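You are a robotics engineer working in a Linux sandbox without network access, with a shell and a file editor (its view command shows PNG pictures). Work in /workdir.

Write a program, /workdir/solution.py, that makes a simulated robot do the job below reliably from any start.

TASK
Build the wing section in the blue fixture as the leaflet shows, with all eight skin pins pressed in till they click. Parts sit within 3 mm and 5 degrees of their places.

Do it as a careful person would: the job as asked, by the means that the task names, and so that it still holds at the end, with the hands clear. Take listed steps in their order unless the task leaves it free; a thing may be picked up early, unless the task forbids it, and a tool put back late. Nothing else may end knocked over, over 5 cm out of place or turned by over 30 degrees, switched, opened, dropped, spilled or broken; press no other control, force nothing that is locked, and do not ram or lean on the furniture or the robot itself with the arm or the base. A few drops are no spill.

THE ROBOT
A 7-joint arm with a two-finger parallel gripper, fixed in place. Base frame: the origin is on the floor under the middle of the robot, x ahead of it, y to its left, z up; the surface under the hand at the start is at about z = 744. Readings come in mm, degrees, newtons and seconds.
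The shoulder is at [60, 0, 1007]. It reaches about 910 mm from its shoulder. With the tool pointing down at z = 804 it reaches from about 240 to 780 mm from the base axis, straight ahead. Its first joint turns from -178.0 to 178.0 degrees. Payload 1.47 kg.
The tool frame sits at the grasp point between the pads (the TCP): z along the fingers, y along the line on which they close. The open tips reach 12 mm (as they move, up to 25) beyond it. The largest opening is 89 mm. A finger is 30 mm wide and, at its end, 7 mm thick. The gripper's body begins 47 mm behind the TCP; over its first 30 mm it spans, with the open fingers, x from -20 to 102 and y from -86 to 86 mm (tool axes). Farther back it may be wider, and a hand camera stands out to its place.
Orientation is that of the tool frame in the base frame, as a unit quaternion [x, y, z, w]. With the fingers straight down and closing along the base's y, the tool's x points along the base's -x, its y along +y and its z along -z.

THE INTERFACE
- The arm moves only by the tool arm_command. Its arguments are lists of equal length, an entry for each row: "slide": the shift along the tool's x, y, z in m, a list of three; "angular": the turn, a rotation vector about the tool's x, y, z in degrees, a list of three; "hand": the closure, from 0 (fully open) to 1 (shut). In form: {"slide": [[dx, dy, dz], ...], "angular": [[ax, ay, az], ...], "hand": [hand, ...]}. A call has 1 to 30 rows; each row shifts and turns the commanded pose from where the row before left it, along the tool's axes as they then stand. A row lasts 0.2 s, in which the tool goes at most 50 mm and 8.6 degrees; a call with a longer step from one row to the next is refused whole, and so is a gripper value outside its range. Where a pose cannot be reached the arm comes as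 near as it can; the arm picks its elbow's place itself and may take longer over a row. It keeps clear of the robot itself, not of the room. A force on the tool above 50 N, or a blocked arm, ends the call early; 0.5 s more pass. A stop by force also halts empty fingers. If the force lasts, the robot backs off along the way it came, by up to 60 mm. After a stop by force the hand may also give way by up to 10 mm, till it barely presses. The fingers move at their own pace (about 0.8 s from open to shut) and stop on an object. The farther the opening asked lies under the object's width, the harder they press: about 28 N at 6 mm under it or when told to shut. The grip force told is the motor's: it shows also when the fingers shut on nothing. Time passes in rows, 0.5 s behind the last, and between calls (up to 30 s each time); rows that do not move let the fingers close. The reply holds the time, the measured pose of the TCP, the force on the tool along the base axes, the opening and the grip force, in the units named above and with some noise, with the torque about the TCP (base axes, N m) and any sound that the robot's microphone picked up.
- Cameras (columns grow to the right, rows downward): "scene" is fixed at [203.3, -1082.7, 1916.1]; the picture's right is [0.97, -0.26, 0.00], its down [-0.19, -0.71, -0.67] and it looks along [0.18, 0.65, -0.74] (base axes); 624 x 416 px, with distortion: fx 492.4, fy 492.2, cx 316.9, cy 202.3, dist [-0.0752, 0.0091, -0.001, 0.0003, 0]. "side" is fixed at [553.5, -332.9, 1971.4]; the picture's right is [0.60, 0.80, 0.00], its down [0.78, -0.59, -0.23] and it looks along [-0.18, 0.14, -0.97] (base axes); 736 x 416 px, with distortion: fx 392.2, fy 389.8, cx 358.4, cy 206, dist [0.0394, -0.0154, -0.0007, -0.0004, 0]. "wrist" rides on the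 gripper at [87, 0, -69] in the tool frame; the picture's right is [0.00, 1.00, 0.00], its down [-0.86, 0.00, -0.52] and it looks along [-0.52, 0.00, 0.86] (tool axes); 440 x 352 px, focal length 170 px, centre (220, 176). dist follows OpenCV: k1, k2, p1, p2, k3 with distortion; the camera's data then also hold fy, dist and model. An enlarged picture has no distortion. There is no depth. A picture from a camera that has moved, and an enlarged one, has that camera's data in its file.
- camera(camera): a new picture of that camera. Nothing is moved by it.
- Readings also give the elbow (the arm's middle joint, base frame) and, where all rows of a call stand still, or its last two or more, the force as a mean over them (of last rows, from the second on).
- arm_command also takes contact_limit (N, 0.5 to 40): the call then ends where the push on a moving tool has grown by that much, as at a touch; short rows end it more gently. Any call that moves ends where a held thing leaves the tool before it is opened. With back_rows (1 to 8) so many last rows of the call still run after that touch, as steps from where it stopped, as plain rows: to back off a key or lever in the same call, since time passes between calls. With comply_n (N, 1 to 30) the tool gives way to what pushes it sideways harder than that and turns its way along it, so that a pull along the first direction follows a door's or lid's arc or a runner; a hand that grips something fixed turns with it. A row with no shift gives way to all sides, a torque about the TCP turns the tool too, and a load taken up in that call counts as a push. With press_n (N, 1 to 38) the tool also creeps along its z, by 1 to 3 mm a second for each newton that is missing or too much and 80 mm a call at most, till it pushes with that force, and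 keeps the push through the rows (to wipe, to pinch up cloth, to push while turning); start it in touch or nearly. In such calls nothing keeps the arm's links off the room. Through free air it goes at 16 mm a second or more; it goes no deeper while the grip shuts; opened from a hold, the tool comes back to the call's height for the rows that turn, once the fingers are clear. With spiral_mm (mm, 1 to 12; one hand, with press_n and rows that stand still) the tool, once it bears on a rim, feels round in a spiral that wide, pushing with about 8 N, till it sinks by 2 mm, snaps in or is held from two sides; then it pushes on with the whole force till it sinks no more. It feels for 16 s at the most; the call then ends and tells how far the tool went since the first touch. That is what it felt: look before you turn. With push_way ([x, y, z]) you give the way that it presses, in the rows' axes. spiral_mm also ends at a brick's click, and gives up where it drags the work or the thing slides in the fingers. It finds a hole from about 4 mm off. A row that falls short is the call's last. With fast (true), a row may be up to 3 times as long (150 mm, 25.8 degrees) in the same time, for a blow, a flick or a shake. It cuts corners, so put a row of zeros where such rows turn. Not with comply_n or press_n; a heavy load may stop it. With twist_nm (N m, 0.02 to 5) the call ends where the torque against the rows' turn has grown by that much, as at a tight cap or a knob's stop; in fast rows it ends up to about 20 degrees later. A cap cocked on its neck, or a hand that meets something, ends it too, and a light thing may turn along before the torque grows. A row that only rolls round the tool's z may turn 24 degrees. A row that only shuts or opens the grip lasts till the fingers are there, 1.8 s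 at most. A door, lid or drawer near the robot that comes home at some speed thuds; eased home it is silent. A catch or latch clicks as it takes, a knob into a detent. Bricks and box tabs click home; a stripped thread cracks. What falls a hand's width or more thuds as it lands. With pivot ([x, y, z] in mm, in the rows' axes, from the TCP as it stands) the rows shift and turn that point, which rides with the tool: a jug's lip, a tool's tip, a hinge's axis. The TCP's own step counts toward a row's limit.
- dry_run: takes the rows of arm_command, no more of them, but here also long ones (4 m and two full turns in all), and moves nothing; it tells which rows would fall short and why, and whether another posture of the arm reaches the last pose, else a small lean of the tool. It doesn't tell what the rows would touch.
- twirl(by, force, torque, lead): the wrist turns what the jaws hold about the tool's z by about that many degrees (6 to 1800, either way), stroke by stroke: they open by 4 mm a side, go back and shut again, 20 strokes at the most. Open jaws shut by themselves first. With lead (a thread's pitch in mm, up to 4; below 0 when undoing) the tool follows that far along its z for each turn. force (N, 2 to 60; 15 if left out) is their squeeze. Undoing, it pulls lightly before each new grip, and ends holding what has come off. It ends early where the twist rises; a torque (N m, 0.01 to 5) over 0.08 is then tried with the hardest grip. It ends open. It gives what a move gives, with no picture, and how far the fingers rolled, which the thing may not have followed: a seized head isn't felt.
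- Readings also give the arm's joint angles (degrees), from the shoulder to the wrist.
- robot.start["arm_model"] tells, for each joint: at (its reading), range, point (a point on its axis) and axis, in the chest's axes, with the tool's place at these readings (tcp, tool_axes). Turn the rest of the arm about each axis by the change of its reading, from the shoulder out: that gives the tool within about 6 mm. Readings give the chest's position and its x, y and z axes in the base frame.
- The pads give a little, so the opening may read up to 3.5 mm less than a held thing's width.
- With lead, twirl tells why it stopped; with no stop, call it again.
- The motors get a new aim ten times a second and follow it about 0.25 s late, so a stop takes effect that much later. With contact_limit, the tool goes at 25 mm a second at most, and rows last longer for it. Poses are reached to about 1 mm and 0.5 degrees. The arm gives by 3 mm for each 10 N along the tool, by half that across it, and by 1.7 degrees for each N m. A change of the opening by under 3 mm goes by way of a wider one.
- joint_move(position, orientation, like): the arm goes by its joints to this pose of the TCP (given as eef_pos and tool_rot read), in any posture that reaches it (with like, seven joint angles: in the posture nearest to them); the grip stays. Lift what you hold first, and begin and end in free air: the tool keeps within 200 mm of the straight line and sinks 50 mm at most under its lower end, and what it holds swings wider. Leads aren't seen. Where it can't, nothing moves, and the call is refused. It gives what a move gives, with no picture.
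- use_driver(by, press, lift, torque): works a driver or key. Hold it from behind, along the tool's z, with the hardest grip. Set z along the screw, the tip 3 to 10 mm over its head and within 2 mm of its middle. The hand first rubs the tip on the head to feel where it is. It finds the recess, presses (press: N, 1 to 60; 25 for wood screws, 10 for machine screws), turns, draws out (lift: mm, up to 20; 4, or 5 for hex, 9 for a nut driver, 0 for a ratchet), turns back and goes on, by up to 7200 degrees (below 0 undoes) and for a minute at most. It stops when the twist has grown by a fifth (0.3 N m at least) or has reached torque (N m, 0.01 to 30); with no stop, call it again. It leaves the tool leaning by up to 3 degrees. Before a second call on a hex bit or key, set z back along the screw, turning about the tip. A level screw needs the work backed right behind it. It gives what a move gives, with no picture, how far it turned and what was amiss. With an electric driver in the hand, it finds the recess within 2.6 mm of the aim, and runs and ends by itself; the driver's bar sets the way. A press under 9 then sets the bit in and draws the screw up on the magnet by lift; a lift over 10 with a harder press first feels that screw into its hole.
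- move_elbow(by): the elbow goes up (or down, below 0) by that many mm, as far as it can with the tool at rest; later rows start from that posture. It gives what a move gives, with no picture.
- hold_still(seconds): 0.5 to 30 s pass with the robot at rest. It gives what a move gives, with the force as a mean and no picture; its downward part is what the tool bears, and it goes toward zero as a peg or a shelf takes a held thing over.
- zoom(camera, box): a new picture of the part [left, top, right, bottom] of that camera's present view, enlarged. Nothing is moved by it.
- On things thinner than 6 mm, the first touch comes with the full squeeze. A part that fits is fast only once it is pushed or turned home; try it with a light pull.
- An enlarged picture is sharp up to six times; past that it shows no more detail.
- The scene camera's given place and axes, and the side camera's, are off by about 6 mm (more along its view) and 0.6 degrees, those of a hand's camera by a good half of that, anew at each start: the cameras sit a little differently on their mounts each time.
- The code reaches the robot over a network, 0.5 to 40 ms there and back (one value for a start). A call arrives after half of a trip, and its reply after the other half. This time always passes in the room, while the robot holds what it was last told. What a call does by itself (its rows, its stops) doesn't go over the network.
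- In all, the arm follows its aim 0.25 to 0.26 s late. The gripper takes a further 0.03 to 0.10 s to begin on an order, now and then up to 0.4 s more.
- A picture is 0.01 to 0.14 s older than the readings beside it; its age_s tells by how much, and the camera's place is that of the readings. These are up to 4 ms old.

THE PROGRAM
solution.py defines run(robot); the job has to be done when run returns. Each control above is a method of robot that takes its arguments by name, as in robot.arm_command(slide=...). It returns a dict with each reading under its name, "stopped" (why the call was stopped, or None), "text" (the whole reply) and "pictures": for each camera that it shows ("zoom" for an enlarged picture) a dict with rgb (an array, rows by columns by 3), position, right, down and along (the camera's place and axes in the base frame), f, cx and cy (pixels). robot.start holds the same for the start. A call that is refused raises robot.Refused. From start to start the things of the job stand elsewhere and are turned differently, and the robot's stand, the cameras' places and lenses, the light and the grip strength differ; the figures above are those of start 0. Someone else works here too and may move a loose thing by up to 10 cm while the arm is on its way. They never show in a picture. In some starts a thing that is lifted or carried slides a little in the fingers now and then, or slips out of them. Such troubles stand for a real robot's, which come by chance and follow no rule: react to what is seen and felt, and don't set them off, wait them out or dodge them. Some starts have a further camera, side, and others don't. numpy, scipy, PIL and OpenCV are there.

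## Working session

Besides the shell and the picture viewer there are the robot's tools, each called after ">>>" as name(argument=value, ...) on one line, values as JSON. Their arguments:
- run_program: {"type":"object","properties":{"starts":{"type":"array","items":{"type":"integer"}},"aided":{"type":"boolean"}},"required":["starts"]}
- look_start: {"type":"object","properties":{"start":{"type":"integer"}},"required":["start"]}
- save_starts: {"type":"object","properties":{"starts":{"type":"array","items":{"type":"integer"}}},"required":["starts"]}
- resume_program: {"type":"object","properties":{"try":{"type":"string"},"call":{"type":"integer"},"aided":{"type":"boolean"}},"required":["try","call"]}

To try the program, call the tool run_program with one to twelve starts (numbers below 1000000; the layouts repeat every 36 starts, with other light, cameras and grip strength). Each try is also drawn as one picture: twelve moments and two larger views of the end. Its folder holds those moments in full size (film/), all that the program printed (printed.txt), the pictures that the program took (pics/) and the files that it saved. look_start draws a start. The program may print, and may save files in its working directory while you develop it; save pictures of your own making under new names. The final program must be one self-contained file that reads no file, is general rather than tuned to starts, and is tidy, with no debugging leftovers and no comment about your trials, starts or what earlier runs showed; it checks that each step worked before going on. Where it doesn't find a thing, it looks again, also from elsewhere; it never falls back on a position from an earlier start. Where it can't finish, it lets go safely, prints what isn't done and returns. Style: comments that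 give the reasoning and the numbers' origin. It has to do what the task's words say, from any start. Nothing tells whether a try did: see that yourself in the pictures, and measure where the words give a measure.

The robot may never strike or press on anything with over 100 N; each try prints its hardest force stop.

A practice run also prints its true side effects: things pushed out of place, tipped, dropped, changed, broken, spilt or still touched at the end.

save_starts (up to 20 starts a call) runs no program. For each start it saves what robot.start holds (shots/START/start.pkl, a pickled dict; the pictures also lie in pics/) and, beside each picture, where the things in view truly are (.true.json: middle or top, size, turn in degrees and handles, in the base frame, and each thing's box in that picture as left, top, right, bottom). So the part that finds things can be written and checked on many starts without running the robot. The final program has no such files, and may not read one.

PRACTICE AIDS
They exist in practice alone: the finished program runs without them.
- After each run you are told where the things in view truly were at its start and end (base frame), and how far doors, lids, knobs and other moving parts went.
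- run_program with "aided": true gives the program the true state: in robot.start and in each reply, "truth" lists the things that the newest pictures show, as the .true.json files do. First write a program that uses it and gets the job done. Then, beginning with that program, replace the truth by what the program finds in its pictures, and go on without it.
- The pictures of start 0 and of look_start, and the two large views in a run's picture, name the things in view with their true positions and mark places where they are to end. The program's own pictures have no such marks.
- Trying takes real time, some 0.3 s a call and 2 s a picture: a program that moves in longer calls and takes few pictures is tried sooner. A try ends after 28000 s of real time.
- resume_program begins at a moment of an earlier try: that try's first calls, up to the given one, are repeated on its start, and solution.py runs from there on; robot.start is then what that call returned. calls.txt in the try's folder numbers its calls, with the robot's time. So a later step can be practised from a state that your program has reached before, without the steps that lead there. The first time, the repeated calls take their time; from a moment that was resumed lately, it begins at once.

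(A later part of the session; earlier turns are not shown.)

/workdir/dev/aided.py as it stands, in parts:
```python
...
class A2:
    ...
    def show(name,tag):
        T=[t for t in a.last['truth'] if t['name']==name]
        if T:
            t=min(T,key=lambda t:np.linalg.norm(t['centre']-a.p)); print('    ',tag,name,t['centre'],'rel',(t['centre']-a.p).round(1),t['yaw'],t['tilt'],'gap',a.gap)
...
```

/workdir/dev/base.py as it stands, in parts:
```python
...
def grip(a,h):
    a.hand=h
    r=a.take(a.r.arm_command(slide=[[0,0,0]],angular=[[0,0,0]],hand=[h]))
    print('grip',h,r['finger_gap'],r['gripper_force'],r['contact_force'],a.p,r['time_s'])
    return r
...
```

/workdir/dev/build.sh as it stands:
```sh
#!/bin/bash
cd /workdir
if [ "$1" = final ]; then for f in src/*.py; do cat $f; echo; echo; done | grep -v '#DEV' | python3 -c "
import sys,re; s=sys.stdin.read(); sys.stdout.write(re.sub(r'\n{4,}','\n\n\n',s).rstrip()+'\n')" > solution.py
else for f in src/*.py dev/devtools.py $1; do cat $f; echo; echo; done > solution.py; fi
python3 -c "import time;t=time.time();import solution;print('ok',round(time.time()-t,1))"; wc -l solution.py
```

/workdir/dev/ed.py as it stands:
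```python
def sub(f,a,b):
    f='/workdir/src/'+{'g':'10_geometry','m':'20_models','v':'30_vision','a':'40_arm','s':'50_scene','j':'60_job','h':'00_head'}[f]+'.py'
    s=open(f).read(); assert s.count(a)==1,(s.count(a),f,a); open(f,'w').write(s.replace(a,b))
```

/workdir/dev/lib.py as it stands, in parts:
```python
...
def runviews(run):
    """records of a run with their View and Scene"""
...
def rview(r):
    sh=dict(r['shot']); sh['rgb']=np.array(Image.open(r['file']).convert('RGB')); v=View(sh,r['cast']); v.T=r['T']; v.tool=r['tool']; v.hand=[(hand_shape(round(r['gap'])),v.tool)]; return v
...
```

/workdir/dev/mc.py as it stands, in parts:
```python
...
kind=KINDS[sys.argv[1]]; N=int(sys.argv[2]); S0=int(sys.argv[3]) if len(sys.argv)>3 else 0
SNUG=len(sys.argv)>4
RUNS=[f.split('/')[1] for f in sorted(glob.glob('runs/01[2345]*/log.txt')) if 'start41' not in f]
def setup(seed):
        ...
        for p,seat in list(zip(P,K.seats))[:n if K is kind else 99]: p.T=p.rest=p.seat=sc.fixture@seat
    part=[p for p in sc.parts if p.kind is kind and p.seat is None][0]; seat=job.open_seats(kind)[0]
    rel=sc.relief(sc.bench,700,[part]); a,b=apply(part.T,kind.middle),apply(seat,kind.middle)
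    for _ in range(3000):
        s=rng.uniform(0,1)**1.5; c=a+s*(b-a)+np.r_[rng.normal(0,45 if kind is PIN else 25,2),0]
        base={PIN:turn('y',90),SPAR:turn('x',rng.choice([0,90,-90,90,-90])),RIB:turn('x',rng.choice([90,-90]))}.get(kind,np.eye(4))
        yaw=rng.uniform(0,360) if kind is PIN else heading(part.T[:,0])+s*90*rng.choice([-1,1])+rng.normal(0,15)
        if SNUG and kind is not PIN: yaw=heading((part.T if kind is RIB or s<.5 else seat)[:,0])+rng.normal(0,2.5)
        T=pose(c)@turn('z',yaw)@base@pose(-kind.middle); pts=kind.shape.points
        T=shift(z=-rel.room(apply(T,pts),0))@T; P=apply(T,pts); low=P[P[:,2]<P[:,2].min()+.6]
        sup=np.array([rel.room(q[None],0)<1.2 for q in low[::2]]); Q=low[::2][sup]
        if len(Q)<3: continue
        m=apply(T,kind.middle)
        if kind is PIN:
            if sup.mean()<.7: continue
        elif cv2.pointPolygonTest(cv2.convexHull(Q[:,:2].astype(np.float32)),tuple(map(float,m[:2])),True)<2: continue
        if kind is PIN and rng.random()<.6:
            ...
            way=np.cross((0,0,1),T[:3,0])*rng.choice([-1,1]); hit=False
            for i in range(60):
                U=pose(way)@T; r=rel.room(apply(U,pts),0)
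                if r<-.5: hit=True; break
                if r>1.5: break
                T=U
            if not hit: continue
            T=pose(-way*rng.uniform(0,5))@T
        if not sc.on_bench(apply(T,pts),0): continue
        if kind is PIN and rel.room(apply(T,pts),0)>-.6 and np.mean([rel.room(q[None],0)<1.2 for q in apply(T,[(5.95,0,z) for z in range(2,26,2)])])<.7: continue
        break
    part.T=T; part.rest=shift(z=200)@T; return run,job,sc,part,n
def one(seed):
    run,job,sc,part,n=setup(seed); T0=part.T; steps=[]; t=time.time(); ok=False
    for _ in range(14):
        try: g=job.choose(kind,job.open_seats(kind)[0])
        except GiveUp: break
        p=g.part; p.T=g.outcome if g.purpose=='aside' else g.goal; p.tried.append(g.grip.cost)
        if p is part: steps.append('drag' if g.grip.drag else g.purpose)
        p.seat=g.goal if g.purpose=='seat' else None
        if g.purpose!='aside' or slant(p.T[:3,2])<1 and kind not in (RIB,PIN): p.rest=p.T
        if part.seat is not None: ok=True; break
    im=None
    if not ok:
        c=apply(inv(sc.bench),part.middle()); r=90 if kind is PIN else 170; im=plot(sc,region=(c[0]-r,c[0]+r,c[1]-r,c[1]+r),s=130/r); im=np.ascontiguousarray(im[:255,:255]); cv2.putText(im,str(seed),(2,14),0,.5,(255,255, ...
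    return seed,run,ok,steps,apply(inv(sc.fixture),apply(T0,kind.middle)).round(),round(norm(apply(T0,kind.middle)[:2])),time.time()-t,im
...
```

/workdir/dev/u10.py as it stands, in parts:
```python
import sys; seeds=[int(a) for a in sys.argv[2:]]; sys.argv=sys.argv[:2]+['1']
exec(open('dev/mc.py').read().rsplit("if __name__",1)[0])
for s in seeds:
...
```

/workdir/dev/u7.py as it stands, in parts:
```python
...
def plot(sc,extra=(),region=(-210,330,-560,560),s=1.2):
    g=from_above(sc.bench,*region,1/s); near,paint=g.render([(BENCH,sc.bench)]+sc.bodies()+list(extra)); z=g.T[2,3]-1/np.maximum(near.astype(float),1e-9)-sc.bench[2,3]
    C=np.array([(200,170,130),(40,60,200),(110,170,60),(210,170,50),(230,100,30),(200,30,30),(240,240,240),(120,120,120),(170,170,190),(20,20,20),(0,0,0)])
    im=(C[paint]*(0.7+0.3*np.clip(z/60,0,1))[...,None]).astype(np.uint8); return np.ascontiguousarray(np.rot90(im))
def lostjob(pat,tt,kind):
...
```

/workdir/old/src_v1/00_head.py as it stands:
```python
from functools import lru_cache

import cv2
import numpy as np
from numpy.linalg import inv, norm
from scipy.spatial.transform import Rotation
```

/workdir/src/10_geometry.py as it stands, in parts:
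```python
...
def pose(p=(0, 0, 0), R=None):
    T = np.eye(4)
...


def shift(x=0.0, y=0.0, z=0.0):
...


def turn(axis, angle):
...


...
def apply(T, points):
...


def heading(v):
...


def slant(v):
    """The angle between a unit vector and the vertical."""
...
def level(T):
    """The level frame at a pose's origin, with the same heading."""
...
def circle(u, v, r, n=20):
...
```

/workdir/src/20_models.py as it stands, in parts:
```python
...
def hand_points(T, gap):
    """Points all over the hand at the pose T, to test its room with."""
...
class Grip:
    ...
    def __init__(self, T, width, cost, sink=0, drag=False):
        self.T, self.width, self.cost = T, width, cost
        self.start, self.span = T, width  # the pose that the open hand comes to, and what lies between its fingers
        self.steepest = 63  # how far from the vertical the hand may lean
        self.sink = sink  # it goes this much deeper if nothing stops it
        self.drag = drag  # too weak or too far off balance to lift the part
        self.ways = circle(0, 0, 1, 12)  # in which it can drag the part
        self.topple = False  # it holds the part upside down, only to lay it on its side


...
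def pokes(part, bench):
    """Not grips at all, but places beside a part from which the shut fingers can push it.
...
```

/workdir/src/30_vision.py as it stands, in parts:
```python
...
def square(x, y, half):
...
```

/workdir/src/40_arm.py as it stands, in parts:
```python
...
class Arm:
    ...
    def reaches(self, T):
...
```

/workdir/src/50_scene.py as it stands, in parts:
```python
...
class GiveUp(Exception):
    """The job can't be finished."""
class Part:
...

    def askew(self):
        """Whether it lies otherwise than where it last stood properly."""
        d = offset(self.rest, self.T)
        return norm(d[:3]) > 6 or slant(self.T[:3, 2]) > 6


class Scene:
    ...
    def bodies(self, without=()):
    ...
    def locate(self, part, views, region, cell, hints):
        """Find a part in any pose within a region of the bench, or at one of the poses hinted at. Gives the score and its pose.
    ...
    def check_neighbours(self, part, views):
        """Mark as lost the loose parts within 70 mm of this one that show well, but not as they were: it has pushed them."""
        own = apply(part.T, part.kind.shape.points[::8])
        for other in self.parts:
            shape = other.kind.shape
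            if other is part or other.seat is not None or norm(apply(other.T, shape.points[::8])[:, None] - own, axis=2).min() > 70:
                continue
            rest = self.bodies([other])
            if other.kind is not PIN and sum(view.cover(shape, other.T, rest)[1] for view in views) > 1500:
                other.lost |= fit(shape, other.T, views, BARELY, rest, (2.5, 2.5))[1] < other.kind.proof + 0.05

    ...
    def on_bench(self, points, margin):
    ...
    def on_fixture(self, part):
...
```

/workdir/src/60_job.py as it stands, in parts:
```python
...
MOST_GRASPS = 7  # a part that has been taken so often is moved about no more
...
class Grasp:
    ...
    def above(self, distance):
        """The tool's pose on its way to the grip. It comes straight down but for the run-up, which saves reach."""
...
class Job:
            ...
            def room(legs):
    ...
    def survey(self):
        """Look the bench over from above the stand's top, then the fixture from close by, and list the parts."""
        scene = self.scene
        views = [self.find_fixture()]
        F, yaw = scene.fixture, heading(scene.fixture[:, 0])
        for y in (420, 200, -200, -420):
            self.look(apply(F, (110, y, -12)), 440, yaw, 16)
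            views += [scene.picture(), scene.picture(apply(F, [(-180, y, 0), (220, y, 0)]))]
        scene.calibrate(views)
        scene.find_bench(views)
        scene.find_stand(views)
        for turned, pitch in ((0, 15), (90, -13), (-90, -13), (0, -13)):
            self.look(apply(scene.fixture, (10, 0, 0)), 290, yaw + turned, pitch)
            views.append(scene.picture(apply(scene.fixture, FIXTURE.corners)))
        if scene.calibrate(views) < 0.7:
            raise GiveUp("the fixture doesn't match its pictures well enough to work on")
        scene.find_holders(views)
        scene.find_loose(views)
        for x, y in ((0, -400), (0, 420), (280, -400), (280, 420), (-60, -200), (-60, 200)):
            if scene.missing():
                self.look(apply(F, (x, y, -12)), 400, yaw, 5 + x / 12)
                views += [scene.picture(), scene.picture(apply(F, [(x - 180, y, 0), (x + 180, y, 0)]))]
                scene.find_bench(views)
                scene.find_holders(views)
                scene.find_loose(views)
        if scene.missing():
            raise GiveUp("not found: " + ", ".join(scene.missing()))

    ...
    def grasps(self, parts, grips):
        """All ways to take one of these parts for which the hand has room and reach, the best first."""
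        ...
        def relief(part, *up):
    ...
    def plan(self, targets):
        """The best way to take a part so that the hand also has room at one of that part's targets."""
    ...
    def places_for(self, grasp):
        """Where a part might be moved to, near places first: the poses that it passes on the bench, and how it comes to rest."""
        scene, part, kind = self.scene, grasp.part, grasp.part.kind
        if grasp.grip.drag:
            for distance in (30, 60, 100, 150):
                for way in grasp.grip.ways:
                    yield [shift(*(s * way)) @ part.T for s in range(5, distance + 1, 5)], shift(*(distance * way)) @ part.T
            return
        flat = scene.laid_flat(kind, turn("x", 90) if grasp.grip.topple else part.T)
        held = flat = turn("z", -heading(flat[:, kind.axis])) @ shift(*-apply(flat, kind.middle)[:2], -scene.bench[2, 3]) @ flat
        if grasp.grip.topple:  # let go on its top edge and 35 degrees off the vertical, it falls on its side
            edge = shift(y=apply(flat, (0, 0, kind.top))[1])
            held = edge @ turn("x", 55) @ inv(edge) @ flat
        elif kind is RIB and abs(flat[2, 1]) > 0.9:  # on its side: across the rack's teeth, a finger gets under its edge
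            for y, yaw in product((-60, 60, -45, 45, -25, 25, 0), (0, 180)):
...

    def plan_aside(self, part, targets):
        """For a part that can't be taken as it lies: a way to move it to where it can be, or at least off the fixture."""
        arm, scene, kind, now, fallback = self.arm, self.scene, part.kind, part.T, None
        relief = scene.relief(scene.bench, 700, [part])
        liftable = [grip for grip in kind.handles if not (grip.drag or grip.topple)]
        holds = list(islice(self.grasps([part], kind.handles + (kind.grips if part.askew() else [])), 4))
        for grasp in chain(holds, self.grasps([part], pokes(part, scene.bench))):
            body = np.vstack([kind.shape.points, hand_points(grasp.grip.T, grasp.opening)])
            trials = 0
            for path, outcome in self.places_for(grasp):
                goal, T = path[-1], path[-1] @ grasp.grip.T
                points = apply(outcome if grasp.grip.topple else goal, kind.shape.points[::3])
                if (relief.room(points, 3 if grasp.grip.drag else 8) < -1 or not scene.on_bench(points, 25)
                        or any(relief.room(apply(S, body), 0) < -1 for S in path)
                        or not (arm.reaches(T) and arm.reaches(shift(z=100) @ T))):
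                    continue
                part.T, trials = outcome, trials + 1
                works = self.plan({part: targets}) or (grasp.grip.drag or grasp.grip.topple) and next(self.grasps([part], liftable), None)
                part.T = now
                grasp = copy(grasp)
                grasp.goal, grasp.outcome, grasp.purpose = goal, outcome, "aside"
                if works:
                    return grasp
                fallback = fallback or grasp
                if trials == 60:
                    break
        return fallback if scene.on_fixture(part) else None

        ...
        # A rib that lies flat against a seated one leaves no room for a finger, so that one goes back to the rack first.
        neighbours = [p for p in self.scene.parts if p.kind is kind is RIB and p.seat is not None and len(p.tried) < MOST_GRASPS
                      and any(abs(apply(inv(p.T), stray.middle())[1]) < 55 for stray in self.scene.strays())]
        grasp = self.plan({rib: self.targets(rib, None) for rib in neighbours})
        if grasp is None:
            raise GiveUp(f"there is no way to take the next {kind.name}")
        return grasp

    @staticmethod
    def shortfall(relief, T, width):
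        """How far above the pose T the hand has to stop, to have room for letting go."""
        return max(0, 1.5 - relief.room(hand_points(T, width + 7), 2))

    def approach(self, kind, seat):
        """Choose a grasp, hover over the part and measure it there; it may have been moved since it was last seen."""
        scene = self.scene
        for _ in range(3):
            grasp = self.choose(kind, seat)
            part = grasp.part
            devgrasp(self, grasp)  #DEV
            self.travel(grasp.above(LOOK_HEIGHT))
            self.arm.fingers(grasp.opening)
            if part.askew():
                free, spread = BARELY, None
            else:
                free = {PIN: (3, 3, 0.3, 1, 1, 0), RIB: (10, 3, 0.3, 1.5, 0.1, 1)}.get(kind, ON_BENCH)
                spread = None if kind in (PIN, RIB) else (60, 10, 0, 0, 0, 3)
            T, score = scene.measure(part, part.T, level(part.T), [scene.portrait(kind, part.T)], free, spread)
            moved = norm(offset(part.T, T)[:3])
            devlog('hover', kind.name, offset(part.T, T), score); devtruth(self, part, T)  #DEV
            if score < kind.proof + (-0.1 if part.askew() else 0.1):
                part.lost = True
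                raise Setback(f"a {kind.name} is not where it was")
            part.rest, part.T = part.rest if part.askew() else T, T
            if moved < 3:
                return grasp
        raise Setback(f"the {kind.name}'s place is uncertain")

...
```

```bash
cd /workdir; cat src/00_head.py src/10_geometry.py; cat dev/devtools.py
```

```text
"""Builds the leaflet's wing section in the blue fixture: five ribs, two spars, two stringers, the skin, eight pins.

Everything is located by fitting edge models of the kit to pictures of the hand camera. The camera is calibrated
on the fixture first, so that its errors cancel between the place where a part is taken and its seat. Each part
is measured where it lies and again in the fingers, is lowered by touch, and is inspected before the next one.
A part that was moved or has slipped is searched for and taken as it lies.
"""
from copy import copy
from functools import lru_cache
from itertools import chain, islice, product

import cv2
import numpy as np
from numpy.linalg import inv, norm
from scipy import ndimage
from scipy.spatial.transform import Rotation
# ---------------------------------------------------------------- poses and shapes
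# Lengths are in mm and angles in degrees. A pose is a 4 x 4 matrix.


def pose(p=(0, 0, 0), R=None):
    T = np.eye(4)
    T[:3, 3] = p
    if R is not None:
        T[:3, :3] = R
    return T


def shift(x=0.0, y=0.0, z=0.0):
    return pose((x, y, z))


def turn(axis, angle):
    T, c, s = np.eye(4), np.cos(np.radians(angle)), np.sin(np.radians(angle))
    i, j = {"x": (1, 2), "y": (2, 0), "z": (0, 1)}[axis]
    T[i, i], T[i, j], T[j, i], T[j, j] = c, -s, s, c
    return T


def nudge(d):
    """The pose for a shift d[:3] and a rotation vector d[3:]; also for many at once."""
    T = np.zeros(d.shape[:-1] + (4, 4))
    T[..., :3, :3] = Rotation.from_rotvec(d[..., 3:].reshape(-1, 3), degrees=True).as_matrix().reshape(d.shape[:-1] + (3, 3))
    T[..., :3, 3], T[..., 3, 3] = d[..., :3], 1
    return T


def offset(A, B):
    """Shift and rotation vector that lead from pose A to pose B, in A's axes."""
    D = inv(A) @ B
    return np.r_[D[:3, 3], Rotation.from_matrix(D[:3, :3]).as_rotvec(degrees=True)]


def apply(T, points):
    return np.asarray(points, float) @ T[:3, :3].T + T[:3, 3]


def heading(v):
    return np.degrees(np.arctan2(v[..., 1], v[..., 0]))


def slant(v):
    """The angle between a unit vector and the vertical."""
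    return np.degrees(np.arccos(np.clip(v[..., 2], -1, 1)))


def level(T):
    """The level frame at a pose's origin, with the same heading."""
    return pose(T[:3, 3]) @ turn("z", heading(T[:, 0]))


def unit(v):
    return v / np.maximum(norm(v, axis=-1, keepdims=True), 1e-9)


def frame_along(p, z):
    """Some frame at p with this z axis."""
    x = unit(np.cross(np.eye(3)[np.argmin(abs(z))], z))
    return pose(p, np.c_[x, np.cross(z, x), z])


def circle(u, v, r, n=20):
    a = np.arange(n) * 2 * np.pi / n
    return np.c_[u + r * np.cos(a), v + r * np.sin(a)]


def rectangle(x, y):
    return np.array([(-x, -y), (x, -y), (x, y), (-x, y)], float)


def prism(outline, axis, lo, hi, taper=1.0):
    """Faces (corners, normal) and edges (two ends, two normals) of an outline drawn out along an axis."""
    flat = np.array(outline, float)
    ends = [np.insert(flat, axis, lo, axis=1), np.insert(taper * flat, axis, hi, axis=1)]
    e = np.eye(3)[axis]
    sides = unit(np.cross(np.roll(ends[0], -1, 0) - ends[0], ends[1] - ends[0]))
    sides *= np.sign(np.sum(sides * (ends[0] - ends[0].mean(0)) * norm(np.roll(flat, -1, 0) - flat, axis=1)[:, None]))
    faces, edges = [(ends[0], -e), (ends[1], e)], []
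    for i, n in enumerate(sides):
        j = (i + 1) % len(flat)
        faces.append((np.array([ends[0][i], ends[0][j], ends[1][j], ends[1][i]]), n))
        edges += [(ends[0][i], ends[0][j], n, -e), (ends[1][i], ends[1][j], n, e),
                  (ends[0][i], ends[1][i], n, sides[i - 1])]
    return faces, edges


def box(x0, x1, y0, y1, z0, z1):
    return prism([(x0, y0), (x1, y0), (x1, y1), (x0, y1)], 2, z0, z1)


def cone(z0, z1, r0, r1, n=14):
    return prism(circle(0, 0, r0, n), 2, z0, z1, r1 / r0)


def mark(outline, axis, level, side=1):
    """A line drawn on a face, such as a hole's rim: edges without faces."""
    ring = np.insert(np.array(outline, float), axis, level, axis=1)
    n = side * np.eye(3)[axis]
    return [], [(a, b, n, n) for a, b in zip(ring, np.roll(ring, -1, 0))]


def placed(pieces, T):
    """The same (colour, prism) pairs, moved to the pose T."""
    R = T[:3, :3]
    return [(colour, ([(apply(T, corners), R @ n) for corners, n in faces],
                      [(apply(T, a), apply(T, b), R @ n1, R @ n2) for a, b, n1, n2 in edges]))
            for colour, (faces, edges) in pieces]


PAINTS = (None, "blue", "green", "gold", "orange", "red", "white", "grey", "polished", "black")
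SKYWARD = 0.6  # a polished face looks grey only if its normal points up this much; otherwise it mirrors the bench


class Shape:
    """A body as the camera sees it: its faces, and points along its edges."""

    def __init__(self, pieces, step=4.0):
        """pieces: (colour, prism) pairs; a piece without a colour only hides what lies behind it."""
        faces = [(corners, n, PAINTS.index(colour)) for colour, (faces, _) in pieces for corners, n in faces]
        self.corners = np.vstack([corners for corners, _, _ in faces])
        self.starts = np.cumsum([0] + [len(corners) for corners, _, _ in faces])
        self.normals, self.paints = np.array([n for _, n, _ in faces]), np.array([colour for _, _, colour in faces])
        rows, colours = [], []
        for colour, (_, edges) in pieces:
            for a, b, n1, n2 in edges if colour else []:
                count = max(1, round(norm(b - a) / step))
                for s in (np.arange(count) + 0.5) / count:
                    rows.append((a + s * (b - a), unit(b - a), n1, n2))
                    colours.append(colour)
        self.points, self.tangents, self.n1, self.n2 = np.array(rows).reshape(-1, 4, 3).transpose(1, 0, 2)
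        self.colours = np.array(colours)
        bend = np.sum(self.n1 * self.n2, 1)
        self.distinct = (bend < 0.87) | (bend > 0.9999)  # a bend of over 30 degrees, or a drawn line

    def outline(self, k, C, up):
        """Of the edge points k, at the pose or poses C in a camera's frame whose vertical is `up`: their places,
        whether they bound the body's colour, whether both their faces show, and the way out of the colour."""
        R = np.swapaxes(C[..., :3, :3], -1, -2)
        Q, N1, N2 = self.points[k] @ R + C[..., None, :3, 3], self.n1[k] @ R, self.n2[k] @ R
        front1, front2 = np.sum(Q * N1, -1) < 0, np.sum(Q * N2, -1) < 0
        matt = self.colours[k] != "polished"
        plain1, plain2 = front1 & (matt | (N1 @ up > SKYWARD)), front2 & (matt | (N2 @ up > SKYWARD))
        out = np.where((front1 & front2)[..., None], np.where(plain1[..., None], N2, N1), N1 + N2)
        return Q, plain1 != plain2, front1, front2, out

    def placed(self, T):
        moved = copy(self)
        moved.corners, moved.points = apply(T, self.corners), apply(T, self.points)
        moved.normals, moved.tangents, moved.n1, moved.n2 = (v @ T[:3, :3].T for v in (self.normals, self.tangents, self.n1, self.n2))
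        return moved
# ---- dev only
import pickle,re
np.set_printoptions(suppress=True,linewidth=220,precision=2)
DEV=dict(t=0,n=0,f=None,pics=[])
def devlog(*a):
    s=re.sub(r'[ ()\[\]]+|\.(?=[,\]])',' ',' '.join(('%.2f'%x if isinstance(x,float) else str(x)) for x in a).replace('np.float64','').replace('array','')).replace(' ,',',')
    if DEV.get('echo'): print(s); return
    if DEV['f'] is None: DEV['f']=open('log.txt','w')
    DEV['f'].write('%.1f %s\n'%(DEV['t'],s)); DEV['f'].flush()
def devnote(arm,r):
    DEV['t']=r['time_s']; DEV['truth']=r.get('truth')
    skip=('time_s','eef_pos','tool_rot','contact_force','wrist_torque','finger_gap','gripper_force','joint angles','elbow','chest position','chest axes',"joints allow a turn about the tool's z of",'mean force','stops so far')
    ex=[l for l in r['text'].split('\n') if l.split(':')[0] not in skip and 'as much as was asked' not in l]
    if ex: devlog('   TEXT',ex)
def devpic(scene,view,shot):
    DEV['n']+=1
    if scene.fixture is not None:
        pickle.dump(dict(t=DEV['t'],shot={k:v for k,v in shot.items() if k!='rgb'},T=view.T,tool=view.tool,gap=scene.arm.gap,cast=view.cast,fixture=scene.fixture,rack=scene.rack,bar=scene.bar,stand=scene.stand,
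          parts=[(p.kind.name,p.T,p.seat is not None,p is scene.held) for p in scene.parts],grip=scene.grip,mount=scene.mount,eye=scene.eye,bias=scene.bias,n=DEV['n']),open('views.pkl','ab'))
def devtruth(job,part,T=None):
    T=part.T if T is None else T
    L=[t for t in DEV.get('truth') or [] if t['name'].split()[-1].replace('panel','skin')==part.kind.name]
    if L:
        c=apply(T,{'rib':(11.3,0,25),'spar':(0,0,18),'stringer':(0,0,0),'skin':(0,0,14.5),'pin':(0,0,11.5)}[part.kind.name])
        t=min(L,key=lambda t:norm(t['centre']-c)); devlog('      truth-est',T[:3,:3].T@(t['centre']-c),t['yaw'],t['tilt'])
def devgrasp(job,g):
    direct=g.purpose=='seat'
    F=inv(job.scene.fixture); d=offset(g.grip.T,g.grip.start)
    devlog('plan' if direct else str(g.purpose).upper(), g.part.kind.name, apply(F,g.part.T[:3,3]).round(), 'grip', g.grip.T[:3,3].round(), 'z', g.grip.T[:3,2].round(1), 'w', g.grip.width, 'roll', round(norm(d[3:])), 'slant', round(float(slant(-g.above(0)[:3,2]))), 'open', round(g.opening), 'cost', float(g.cost), *(() if direct or g.goal is None else ('drag' if g.grip.drag else 'carry', apply(F,g.goal[:3,3]).round())))
DROP=dict(p={},most={},n={},last=None,limit=3200)
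def devstop(job,kind):
    if DEV['t']>DROP['limit']: print('DEV TIME LIMIT'); return True
    names=[k.name for k in STEPS]
    return DROP['last'] and names.index(kind.name)>names.index(DROP['last'])
def devdrop(job,where,route=None):
    if 'rng' not in DROP: DROP['rng']=np.random.default_rng(int(abs(np.sum(job.robot.start['pictures']['wrist']['rgb'].astype(np.int64))))+DROP.get('salt',0))
    part=job.scene.held
    if part is None or part.kind.name not in DROP['p']: return
    name=part.kind.name
    if DROP['n'].get(name,0)>=DROP['most'].get(name,1): return
    if id(part) in DROP.setdefault('done',[]) or DROP['rng'].random()>DROP['p'][name]*(dict(lift=.3,socket=0,glide=.8,travel=.8)[where] if name=='pin' else 0.6 if where=='lift' else 1): return
    arm=job.arm; DROP['n'][name]=DROP['n'].get(name,0)+1; DROP['done'].append(id(part))
    if where=='socket': return
    if where=='glide': arm.move(pose(route*DROP['rng'].uniform(0,1))@arm.aim,step=30)
    elif route:
        s=DROP['rng'].uniform(.05,1); q=arm.joints+s*(route[0][1]-arm.joints); T=arm.forward(q)[0]; arm.swing(T,q)
    if name in DROP.get('roll',()):
        P=arm.T@job.scene.grip; arm.move(P@turn('x',DROP['rng'].choice([-35,35]))@inv(P)@arm.aim)
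    devlog('DROP',part.kind.name,where,apply(inv(job.scene.fixture),(arm.T@job.scene.grip)[:3,3]).round())
    arm.fingers(job.width+DROP['rng'].uniform(3,8)); arm.wait(0.5); arm.fingers(0); job.check_hold(); raise Setback('injected drop: still held')
def devraise():
    import traceback; traceback.print_exc(file=__import__('sys').stdout)
```

```bash
cd /workdir; export OMP_NUM_THREADS=1 OPENBLAS_NUM_THREADS=1; cp -r src old/src_1710; grep -n "class Relief" -A32 src/30_vision.py; python3 - <<'E'
exec(open('dev/ed.py').read())
sub('j','''            for distance in (30, 60, 100, 150):
                for way in grasp.grip.ways:
                    yield''','''            # A part that lies in a gap between two things gets out only along its length.
            ways = grasp.grip.ways or [(level(part.T) @ turn("z", a))[:2, 0] for a in (*range(0, 360, 30), 3, -3, 8, -8, 183, 177, 188, 172)]
            for distance in (30, 60, 100, 150, 220):
                for way in ways:
                    yield''')
sub('m','''        self.ways = circle(0, 0, 1, 12)  # in which it can drag the part
''','''        self.ways = None  # the only directions in which it can move the part
''')
E
cat > dev/v1.py <<'E'
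exec(open('dev/u7.py').read().rsplit("if __name__",1)[0])
ims=[]
for pat,tt in (('030_start341',340.2),('030_start342',246.9)):
    job,sc,part,close=lostjob(pat,tt,'spar')
    R=runviews(pat)
    if '341' in pat:
        for p in sc.parts:
            if p.kind is STRINGER and abs(apply(inv(sc.fixture),p.T[:3,3])[1]-400)<30:
                p.T=sc.locate(p,[rview(r) for r in R[-4:]],square(31,404,150),3,[p.T])[1]; p.rest=p.T
    ims+=[plot(sc,s=.7)]; sim(job,SPAR)
show(ims,2)
E
dev/build.sh; time python3 dev/v1.py
```

```text
331:class Relief:
332-    """The heights of some bodies along the z axis of a frame: all that a hand can meet that comes down that way."""
333-
334-    def __init__(self, bodies, frame, reach):
335-        self.grid = from_above(np.eye(4), -reach, reach, -reach, reach, 1)
336-        self.to_frame, far = inv(frame), self.grid.T[2, 3]
337-        near = self.grid.render([(shape, self.to_frame @ T) for shape, T in bodies])[0].astype(float)
338-        self.grown = {0: (far - 1 / np.maximum(near, 0.5 / far)).astype(np.float32)}
339-
340-    def room(self, points, margin):
341-        """How far these points could still sink with `margin` to spare sideways (below 0: they are too low)."""
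342-        if margin not in self.grown:
343-            disc = cv2.getStructuringElement(cv2.MORPH_ELLIPSE, (2 * margin + 1,) * 2)
344-            self.grown[margin] = cv2.dilate(self.grown[0], disc)
345-        points = apply(self.to_frame, points)
346-        uv = np.clip(self.grid.centre + points[:, :2] * (1, -1), 0, self.grid.w - 1).astype(int)
347-        return np.min(points[:, 2] - self.grown[margin][uv[:, 1], uv[:, 0]])
ok 0.5
1970 solution.py
 blob 31. 390. -5  -0. 0. 1  0.00
 flat 0.00 0.00 -0. 0. 1  
 0.4 plan spar -0. -234. -11  grip 24. 0. 35  z 0. -0. -1  w 14 roll 0 slant 0 open 28 cost 0.51
GIVEUP 0
GIVEUP 0
real	0m10.945s
user	0m10.662s
sys	0m0.152s
```

```bash
cd /workdir; export OMP_NUM_THREADS=1 OPENBLAS_NUM_THREADS=1; cat > dev/v1.py <<'E'
exec(open('dev/u7.py').read().rsplit("if __name__",1)[0])
def case(pat,tt):
    job,sc,part,close=lostjob(pat,tt,'spar')
    R=runviews(pat)
    if '341' in pat:
        for p,q in zip(sc.parts,R[-1]['parts']):
            if p.kind is STRINGER: p.T=p.rest=q[1]
    return job,sc,part
if __name__=='__main__':
  ims=[]
  for pat,tt in (('030_start341',340.2),('030_start342',246.9)):
    job,sc,part=case(pat,tt); relief=sc.relief(sc.bench,700,[part])
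    print('overlap now',relief.room(apply(part.T,SPAR.shape.points),0))
    for g in list(islice(job.grasps([part],SPAR.handles+SPAR.grips),4)):
        print(g.grip.T[:3,3].round(),g.opening,g.grip.drag)
        hp=hand_points(g.grip.T,g.opening)
        for path,out in job.places_for(g):
            pts=apply(path[-1],SPAR.shape.points[::3]); a=[relief.room(apply(S,SPAR.shape.points),0) for S in path]; b=[relief.room(apply(S,hp),0) for S in path]
            d=apply(inv(level(part.T)),path[-1][:3,3])
            if abs(d[1])<.2*abs(d[0]) and len(path)==44: print('  ',d.round(),'part free for',next((i*5 for i,x in enumerate(a) if x<-1),'all'),'hand',next((i*5 for i,x in enumerate(b) if x<-1),'all'),'end',relief.room(pts,3).round(1),sc.on_bench(pts,25),job.arm.reaches(path[-1]@g.grip.T))
    ims+=[plot(sc,s=.7)]
  show(ims,2)
E
time python3 dev/v1.py
```

```text
overlap now 0.0025249156827840125
[124. -18.  18.] 50 True
   [220.   0.   0.] part free for all hand all end 0.0 False True
   [-220.    0.    0.] part free for 15 hand 15 end -12.0 True True
   [220.  12.   0.] part free for 0 hand all end 0.0 False True
   [220. -12.   0.] part free for all hand all end 0.0 False True
   [218.  31.   0.] part free for 0 hand all end 0.0 False True
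   [218. -31.   0.] part free for 30 hand all end -12.0 False True
   [-220.  -12.    0.] part free for 5 hand 15 end -12.0 True True
   [-220.   12.    0.] part free for 0 hand 15 end 0.0 True True
   [-218.  -31.    0.] part free for 5 hand 15 end -12.0 True True
   [-218.   31.    0.] part free for 0 hand 15 end 0.0 True True
[110. -18.  18.] 46 True
   [220.   0.   0.] part free for all hand all end 0.0 False True
   [-220.    0.    0.] part free for 15 hand 0 end -12.0 True True
   [220.  12.   0.] part free for 0 hand all end 0.0 False True
   [220. -12.   0.] part free for all hand all end 0.0 False True
   [218.  31.   0.] part free for 0 hand all end 0.0 False True
   [218. -31.   0.] part free for 30 hand all end -12.0 False True
   [-220.  -12.    0.] part free for 5 hand 0 end -12.0 True True
   [-220.   12.    0.] part free for 0 hand 0 end 0.0 True True
   [-218.  -31.    0.] part free for 5 hand 0 end -12.0 True True
   [-218.   31.    0.] part free for 0 hand 0 end 0.0 True True
[124. -18.  18.] 50 True
   [220.   0.   0.] part free for all hand all end 0.0 False True
   [-220.    0.    0.] part free for 15 hand 15 end -12.0 True True
   [220.  12.   0.] part free for 0 hand all end 0.0 False True
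   [220. -12.   0.] part free for all hand all end 0.0 False True
   [218.  31.   0.] part free for 0 hand all end 0.0 False True
   [218. -31.   0.] part free for 30 hand all end -12.0 False True
   [-220.  -12.    0.] part free for 5 hand 15 end -12.0 True True
   [-220.   12.    0.] part free for 0 hand 15 end 0.0 True True
   [-218.  -31.    0.] part free for 5 hand 15 end -12.0 True True
   [-218.   31.    0.] part free for 0 hand 15 end 0.0 True True
[110. -18.  18.] 46 True
   [220.   0.   0.] part free for all hand all end 0.0 False True
   [-220.    0.    0.] part free for 15 hand 0 end -12.0 True True
   [220.  12.   0.] part free for 0 hand all end 0.0 False True
   [220. -12.   0.] part free for all hand all end 0.0 False True
   [218.  31.   0.] part free for 0 hand all end 0.0 False True
   [218. -31.   0.] part free for 30 hand all end -12.0 False True
   [-220.  -12.    0.] part free for 5 hand 0 end -12.0 True True
   [-220.   12.    0.] part free for 0 hand 0 end 0.0 True True
   [-218.  -31.    0.] part free for 5 hand 0 end -12.0 True True
   [-218.   31.    0.] part free for 0 hand 0 end 0.0 True True
overlap now 0.0025241702669518418
[141. -22.  18.] 43 True
   [220.   0.   0.] part free for 180 hand 110 end -3.7 True False
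   [-220.    0.    0.] part free for 5 hand 5 end -12.0 True True
   [220.  12.   0.] part free for 20 hand 165 end -25.2 True False
   [220. -12.   0.] part free for 0 hand 110 end -12.0 True False
   [218.  31.   0.] part free for 5 hand 205 end -58.1 True False
   [218. -31.   0.] part free for 0 hand 110 end -12.0 True False
   [-220.  -12.    0.] part free for 0 hand 5 end -62.0 True True
   [-220.   12.    0.] part free for all hand 5 end 0.0 True True
   [-218.  -31.    0.] part free for 0 hand 5 end -62.0 True True
   [-218.   31.    0.] part free for 5 hand 5 end 0.0 True True
real	0m12.284s
user	0m11.990s
sys	0m0.117s
```

```bash
cd /workdir; export OMP_NUM_THREADS=1 OPENBLAS_NUM_THREADS=1; python3 - <<'E'
exec(open('dev/ed.py').read())
s=open('src/60_job.py').read()
a=s.index('    def plan_aside(self'); b=s.index('    @staticmethod\n    def shortfall')
new='''    def moves(self, part):
        """The ways to move a part on the bench that have room and reach: at most 60 for each of the best holds, near ones first."""
        arm, scene, kind = self.arm, self.scene, part.kind
        relief = scene.relief(scene.bench, 700, [part])

        def feasible(grasp):
            body = np.vstack([kind.shape.points, hand_points(grasp.grip.T, grasp.opening)])
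            for path, outcome in self.places_for(grasp):
                T = path[-1] @ grasp.grip.T
                points = apply(outcome if grasp.grip.topple else path[-1], kind.shape.points[::3])
                if (relief.room(points, 3 if grasp.grip.drag else 8) > -1 and scene.on_bench(points, 25)
                        and all(relief.room(apply(S, body), 0) > -1 for S in path) and arm.reaches(T) and arm.reaches(shift(z=100) @ T)):
                    move = copy(grasp)
                    move.goal, move.outcome, move.purpose = path[-1], outcome, "aside"
                    yield move

        holds = list(islice(self.grasps([part], kind.handles + (kind.grips if part.askew() or kind is SKIN else [])), 4))
        for grasp in chain(holds, self.grasps([part], pokes(part, scene.bench))):
            yield from islice(feasible(grasp), 60)

    def plan_aside(self, part, wanted, targets):
        """A move of `part` after which `wanted` (itself, or its neighbour) can be taken; or that gets it off the fixture."""
        liftable = [grip for grip in wanted.kind.handles if not (grip.drag or grip.topple)]
        for move in self.moves(part):
            now, part.T = part.T, move.outcome
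            step_on = part is not wanted or move.grip.drag or move.grip.topple  # then it is enough that it can be lifted
            works = self.plan({wanted: targets}) or step_on and next(self.grasps([wanted], liftable), None)
            part.T = now
            if works:
                return move
        return next(self.moves(part), None) if self.scene.on_fixture(part) else None

    def options(self, kind, seat):
        """Grasps that get the job on, or None where a plan fails, from the most direct to the last resort."""
        scene = self.scene
        loose = [p for p in scene.parts if p.kind is kind and p.seat is None]
        targets = {part: self.targets(part, seat) for part in loose}
        movable = [p for p in scene.parts if len(p.tried) < MOST_GRASPS]
        for askew in (True, False):  # a stray part goes first: more parts round it would only box it in
            group = [part for part in loose if part.askew() == askew]
            yield self.plan({part: targets[part] for part in group})
            yield from (self.plan_aside(part, part, targets[part]) for part in group if part in movable)
        for part in loose:
            # A part that lies close beside another leaves no room for a finger, so that one is moved first.
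            close = [p for p in movable if p is not part and p.distance(part) < 30]
            yield self.plan({rib: self.targets(rib, None) for rib in close if rib.kind is kind is RIB and rib.seat is not None})
            yield from (self.plan_aside(p, part, targets[part]) for p in close if p.seat is None and p.kind in (SPAR, STRINGER, SKIN))
        for part in loose:  # as far out of its corner as it will go, to take a new hold from there
            if part in movable:
                yield max(self.moves(part), key=lambda move: norm(move.outcome[:3, 3] - part.T[:3, 3]), default=None)

    def choose(self, kind, seat):
        grasp = next(filter(None, self.options(kind, seat)), None)
        if grasp is None:
            raise GiveUp(f"there is no way to take the next {kind.name}")
        return grasp

'''
open('src/60_job.py','w').write(s[:a]+new+s[b:])
sub('j','''        scene = self.scene
        for _ in range(3):
            grasp = self.choose(kind, seat)
            part = grasp.part
''','''        scene = self.scene
        for _ in range(3):
            grasp = self.choose(wanted, seat)
            part, kind = grasp.part, grasp.part.kind
''')
sub('j','def approach(self, kind, seat):','def approach(self, wanted, seat):')
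sub('s','''    def askew(self):
''','''    def distance(self, other):
        """The gap between the two parts, to about 10 mm."""
        return norm(apply(self.T, self.kind.shape.points[::5])[:, None] - apply(other.T, other.kind.shape.points[::5]), axis=2).min()

    def askew(self):
''')
sub('s','''        own = apply(part.T, part.kind.shape.points[::8])
        for other in self.parts:
            shape = other.kind.shape
            if other is part or other.seat is not None or norm(apply(other.T, shape.points[::8])[:, None] - own, axis=2).min() > 70:
                continue
            rest = self.bodies([other])
''','''        for other in self.parts:
            if other is part or other.seat is not None or other.distance(part) > 70:
                continue
            shape, rest = other.kind.shape, self.bodies([other])
''')
E
dev/build.sh; cat > dev/v2.py <<'E'
exec(open('dev/v1.py').read().rsplit("if __name__",1)[0])
for pat,tt in (('030_start341',340.2),('030_start342',246.9)):
    job,sc,part=case(pat,tt); sim(job,SPAR,9)
E
time python3 dev/v2.py
```

```text
ok 0.4
1984 solution.py
 0.4 plan spar -0. -234. -11  grip 24. 0. 35  z 0. -0. -1  w 14 roll 0 slant 0 open 28 cost 0.51
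GIVEUP 4
GIVEUP 0
real	0m13.883s
user	0m13.753s
sys	0m0.114s
```

```bash
cd /workdir; export OMP_NUM_THREADS=1 OPENBLAS_NUM_THREADS=1; cat > dev/v2.py <<'E'
exec(open('dev/v1.py').read().rsplit("if __name__",1)[0])
ims=[]
for pat,tt in (('030_start341',340.2),('030_start342',246.9)):
    job,sc,part=case(pat,tt); F=inv(sc.fixture); ims.append(plot(sc,s=.7))
    for p in sc.parts:
        if p.seat is None and p.distance(part)<30:
            M=list(job.moves(p)); print(p.kind.name,p.askew(),apply(F,p.T[:3,3]).round(),len(M),[tuple(apply(F,m.outcome[:3,3]).round()[:2]) for m in M[:8]])
            print([(g.grip.T[:3,3].round(),g.grip.T[:3,2].round(1)) for g in job.grasps([p],p.kind.handles)][:6])
    relief=sc.relief(sc.bench,700,[part])
    if '342' in pat:
      for g in list(islice(job.grasps([part],SPAR.handles+SPAR.grips),4)):
        hp=hand_points(g.grip.T,g.opening); print(g.above(0).round(1),apply(F,g.above(0)[:3,3]))
        for path,out in job.places_for(g):
            pts=apply(path[-1],SPAR.shape.points[::3]); a=[relief.room(apply(S,SPAR.shape.points),0) for S in path]; b=[relief.room(apply(S,hp),0) for S in path]
            d=apply(inv(level(part.T)),path[-1][:3,3])
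            if abs(d[1])<.01*abs(d[0]): print('  ',d.round(),'part free for',next((i*5 for i,x in enumerate(a) if x<-1),'all'),'hand',next((i*5 for i,x in enumerate(b) if x<-1),'all'),'end',relief.room(pts,3).round(1),sc.on_bench(pts,25),job.arm.reaches(path[-1]@g.grip.T),job.arm.reaches(shift(z=100)@path[-1]@g.grip.T))
show(ims,2)
E
time python3 dev/v2.py
```

```text
stringer False [ 31. 404.  -6.] 96 [(np.float64(59.0), np.float64(416.0)), (np.float64(50.0), np.float64(428.0)), (np.float64(35.0), np.float64(434.0)), (np.float64(20.0), np.float64(432.0)), (np.float64(7.0), np.float64(422.0)), (np.float64(2.0), np.float64(410.0)), (np.float64(2.0), np.float64(412.0)), (np.float64(61.0), np.float64(402.0))]
[(array([112.,  -0.,  21.]), array([ 0.,  0., -1.])), (array([124.,  -0.,  21.]), array([ 0.,  0., -1.])), (array([112.,   0.,  21.]), array([ 0., -0., -1.])), (array([124.,   0.,  21.]), array([ 0., -0., -1.])), (array([112.,  -0.,  28.]), array([ 0.,  0., -1.])), (array([96., -0., 21.]), array([ 0.,  0., -1.]))]
spar True [  2. 389.  -5.] 0 []
[(array([124., -18.,  18.]), array([0., 1., 0.])), (array([110., -18.,  18.]), array([0., 1., 0.])), (array([124., -18.,  18.]), array([ 0.,  1., -0.])), (array([110., -18.,  18.]), array([ 0.,  1., -0.])), (array([120., -23.,  18.]), array([-0.4,  0.9,  0. ])), (array([114., -23.,  18.]), array([0.4, 0.9, 0. ]))]
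spar True [135. -40.  -5.] 0 []
[(array([141., -22.,  18.]), array([-0.7,  0.7,  0. ]))]
[[  -0.     1.    -0.   555.4]
 [   0.7    0.     0.7 -176.1]
 [   0.7    0.    -0.7  768.5]
 [   0.     0.     0.     1. ]] [ 155.4  -181.09   17.15]
   [30.  0.  0.] part free for all hand all end -12.0 True True True
   [-30.  -0.   0.] part free for 5 hand 5 end -12.0 True True True
   [60. -0.  0.] part free for all hand all end -12.0 True True True
   [-60.   0.   0.] part free for 5 hand 5 end -12.0 True True True
   [100.   0.   0.] part free for all hand all end -12.0 True True True
   [-100.    0.    0.] part free for 5 hand 5 end -12.0 True True True
   [150.  -0.   0.] part free for all hand 110 end -3.1 True False False
   [-150.    0.    0.] part free for 5 hand 5 end -12.0 True True True
   [220.   0.   0.] part free for 180 hand 110 end -3.7 True False False
   [-220.    0.    0.] part free for 5 hand 5 end -12.0 True True True
real	0m11.494s
user	0m11.387s
sys	0m0.083s
```

View /workdir/pics/s1.png

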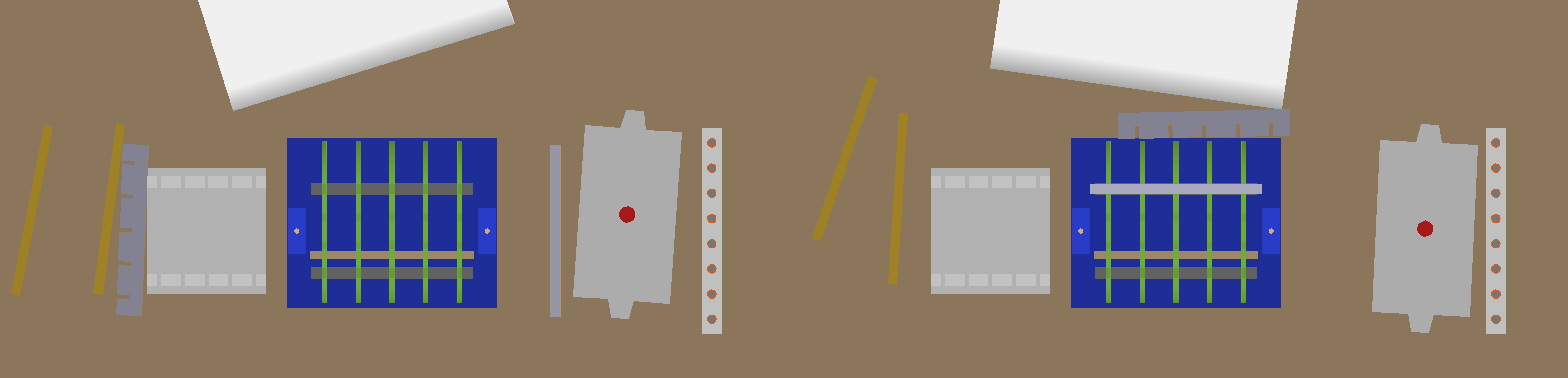

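```bash
cd /workdir; export OMP_NUM_THREADS=1 OPENBLAS_NUM_THREADS=1; python3 - <<'E'
exec(open('dev/ed.py').read())
s=open('src/60_job.py').read()
a=s.index('    def moves(self'); b=s.index('    def choose(self')
new='''    def moves(self, part):
        """The ways to move a part on the bench that have room and reach: at most 60 for each of the best holds, near ones first."""
        arm, scene, kind = self.arm, self.scene, part.kind
        relief = scene.relief(scene.bench, 700, [part])

        def feasible(grasp):
            body = np.vstack([kind.shape.points, hand_points(grasp.grip.T, grasp.opening)])
            for path, outcome in self.places_for(grasp):
                T = path[-1] @ grasp.grip.T
                points = apply(outcome if grasp.grip.topple else path[-1], kind.shape.points[::3])
                if (scene.on_bench(points, 25) and (grasp.grip.drag or relief.room(points, 8) > -1)
                        and all(relief.room(apply(S, body), 0) > -1 for S in path)
                        and arm.reaches(T) and arm.reaches(shift(z=100) @ T)):
                    move = copy(grasp)
                    move.goal, move.outcome, move.purpose = path[-1], outcome, "aside"
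                    yield move

        holds = list(islice(self.grasps([part], kind.handles + (kind.grips if part.askew() or kind is SKIN else [])), 4))
        for grasp in chain(holds, self.grasps([part], pokes(part, scene.bench))):
            yield from islice(feasible(grasp), 60)

    def plan_aside(self, part, targets):
        """For a part that can't be taken as it lies: a way to move it to where it can be, or at least off the fixture."""
        liftable = [grip for grip in part.kind.handles if not (grip.drag or grip.topple)]
        for move in self.moves(part):
            now, part.T = part.T, move.outcome
            works = self.plan({part: targets}) or (move.grip.drag or move.grip.topple) and next(self.grasps([part], liftable), None)
            part.T = now
            if works:
                return move
        return next(self.moves(part), None) if self.scene.on_fixture(part) else None

    def options(self, kind, seat):
        """Grasps that get the job on (or None, where a plan fails), from the most direct to the last resort."""
        scene = self.scene
        loose = [p for p in scene.parts if p.kind is kind and p.seat is None]
        targets = {part: self.targets(part, seat) for part in loose}
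        movable = [p for p in scene.parts if len(p.tried) < MOST_GRASPS]
        for askew in (True, False):  # a stray part goes first: more parts round it would only box it in
            group = [part for part in loose if part.askew() == askew]
            yield self.plan({part: targets[part] for part in group})
            yield from (self.plan_aside(part, targets[part]) for part in group if part in movable)
        for part in loose:  # close beside another part there is no room for a finger, so that one is moved first
            close = [p for p in movable if p is not part and p.distance(part) < 30]
            yield self.plan({p: self.targets(p, None) for p in close if p.kind is kind is RIB and p.seat is not None})
            yield from (move for p in close if p.seat is None and p.kind in (SPAR, STRINGER, SKIN)
                        for move in self.moves(p) if Part(p.kind, move.outcome).distance(part) > 50)
        for part in loose:  # as far out of its corner as it will go, to take a new hold from there
            if part in movable:
                yield max(self.moves(part), key=lambda move: norm(move.outcome[:3, 3] - part.T[:3, 3]), default=None)

'''
open('src/60_job.py','w').write(s[:a]+new+s[b:])
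E
dev/build.sh; cat > dev/v2.py <<'E'
exec(open('dev/v1.py').read().rsplit("if __name__",1)[0])
for pat,tt in (('030_start341',340.2),('030_start342',246.9)):
    job,sc,part=case(pat,tt); sim(job,SPAR,9)
E
time python3 dev/v2.py
```

```text
ok 0.5
1984 solution.py
 0.9 plan spar -0. -234. -11  grip 24. 0. 35  z 0. -0. -1  w 14 roll 0 slant 0 open 28 cost 0.51
 1.0 ASIDE stringer 31. 404. -6  grip 112. -0. 21  z 0. 0. -1  w 12 roll 0 slant 0 open 19 cost 3.98 drag 68. 452. -6  
 0.3 ASIDE spar 2. 389. -5  grip 124. -18. 18  z 0. 1. 0  w 36 roll 0 slant 0 open 50 cost 8.69 drag 28. 403. -5  
 0.5 ASIDE spar 28. 403. -5  grip -0. -18. 18  z 0. 1. 0  w 36 roll 0 slant 0 open 46 cost 0.67 carry -0. 371. 17  
 0.3 plan spar -0. 374. -6  grip -24. -0. 42  z 0. 0. -1  w 14 roll 22 slant 23 open 54 cost 7.41
done
 0.3 ASIDE spar 135. -40. -5  grip 141. -22. 18  z -0.7 0.7 0. w 36 roll 0 slant 45 open 43 cost 16.16 drag 137. -140. -5  
 1.3 ASIDE spar 137. -140. -5  grip 58. -23. 18  z -0.4 0.9 -0. w 36 roll 0 slant 25 open 50 cost 7.46 carry -0. 159. 17  
 0.9 plan spar -0. 156. -6  grip -72. 0. 40  z 0. -0. -1  w 14 roll 40 slant 5 open 71 cost 12.40
done
real	0m15.235s
user	0m15.087s
sys	0m0.083s
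```

```bash
cd /workdir; export OMP_NUM_THREADS=1 OPENBLAS_NUM_THREADS=1; python3 - <<'E'
s=open('dev/mc.py').read()
s=s.replace("SNUG=len(sys.argv)>4","SNUG=len(sys.argv)>4; WIDE=SNUG and sys.argv[4]=='wide'")
s=s.replace("        T=pose(c)@turn('z',yaw)","        if WIDE:\n            c=apply(sc.fixture,(rng.uniform(-150,220),rng.uniform(-400,450),0))\n            if kind is not PIN: yaw=heading(sc.fixture[:,0])+rng.choice([0,90,180,270])+rng.normal(0,5)\n        T=pose(c)@turn('z',yaw)")
s=s.replace("        if not sc.on_bench(apply(T,pts),0): continue","        if not sc.on_bench(apply(T,pts),0) or WIDE and apply(T,pts)[:,2].min()>sc.bench[2,3]+70: continue")
s=s.replace("if g.purpose!='aside' or slant(p.T[:3,2])<1 and kind not in (RIB,PIN)","if g.purpose!='aside' or slant(p.T[:3,2])<1 and p.kind not in (RIB,PIN)")
open('dev/mc.py','w').write(s)
E
time timeout 560 python3 dev/mc.py spar 100 0 wide
```

```text
multiprocessing.pool.RemoteTraceback: 
"""
Traceback (most recent call last):
  File "/workdir/dev/mc.py", line 55, in one
    try: g=job.choose(kind,job.open_seats(kind)[0])
           ~~~~~~~~~~^^^^^^^^^^^^^^^^^^^^^^^^^^^^^^
  File "/workdir/src/60_job.py", line 335, in choose
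    grasp = next(filter(None, self.options(kind, seat)), None)
  File "/workdir/src/60_job.py", line 328, in options
    yield from (move for p in close if p.seat is None and p.kind in (SPAR, STRINGER, SKIN)
  File "/workdir/src/60_job.py", line 329, in <genexpr>
    for move in self.moves(p) if Part(p.kind, move.outcome).distance(part) > 50)
                ~~~~~~~~~~^^^
  File "/workdir/src/60_job.py", line 301, in moves
    for grasp in chain(holds, self.grasps([part], pokes(part, scene.bench))):
                 ~~~~~^^^^^^^^^^^^^^^^^^^^^^^^^^^^^^^^^^^^^^^^^^^^^^^^^^^^^^
  File "/workdir/src/60_job.py", line 196, in grasps
    starts = part.T @ np.array([grip.start for grip in grips])
             ~~~~~~~^~~~~~~~~~~~~~~~~~~~~~~~~~~~~~~~~~~~~~~~~~
ValueError: matmul: Input operand 1 has a mismatch in its core dimension 0, with gufunc signature (n?,k),(k,m?)->(n?,m?) (size 0 is different from 4)
"""

The above exception was the direct cause of the following exception:

Traceback (most recent call last):
  File "/workdir/dev/mc.py", line 67, in <module>
    cv2.setNumThreads(1); R=Pool(2).map(one,range(S0,S0+N),1)
                            ~~~~~~~~~~~^^^^^^^^^^^^^^^^^^^^^^
ValueError: matmul: Input operand 1 has a mismatch in its core dimension 0, with gufunc signature (n?,k),(k,m?)->(n?,m?) (size 0 is different from 4)

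real	0m52.119s
user	1m41.162s
sys	0m0.777s
```

```bash
cd /workdir; export OMP_NUM_THREADS=1 OPENBLAS_NUM_THREADS=1; python3 - <<'E'
exec(open('dev/ed.py').read())
sub('j','part.T @ np.array([grip.start for grip in grips])','part.T @ np.reshape([grip.start for grip in grips], (-1, 4, 4))')
E
time timeout 570 python3 dev/mc.py spar 100 0 wide
```

```text
Counter({'aside seat': 56, 'seat': 26, 'drag aside seat': 11, 'FAIL': 7}) time [ 1.  2. 45.]
5 014_start113 [] [155.  30.  -5.] radius 710
21 013_start49 [] [220. 175.  -5.] radius 772
54 013_start50 ['drag'] [151. 397.  -5.] radius 785
55 015_start150 [] [220. -85.  -5.] radius 720
61 013_start55 [] [200. 282.  -5.] radius 732
79 012_start40 [] [ 46. 445.  -5.] radius 779
85 014_start115 [] [16. 14. 19.] radius 471
real	1m26.114s
user	2m18.552s
sys	0m1.126s
```

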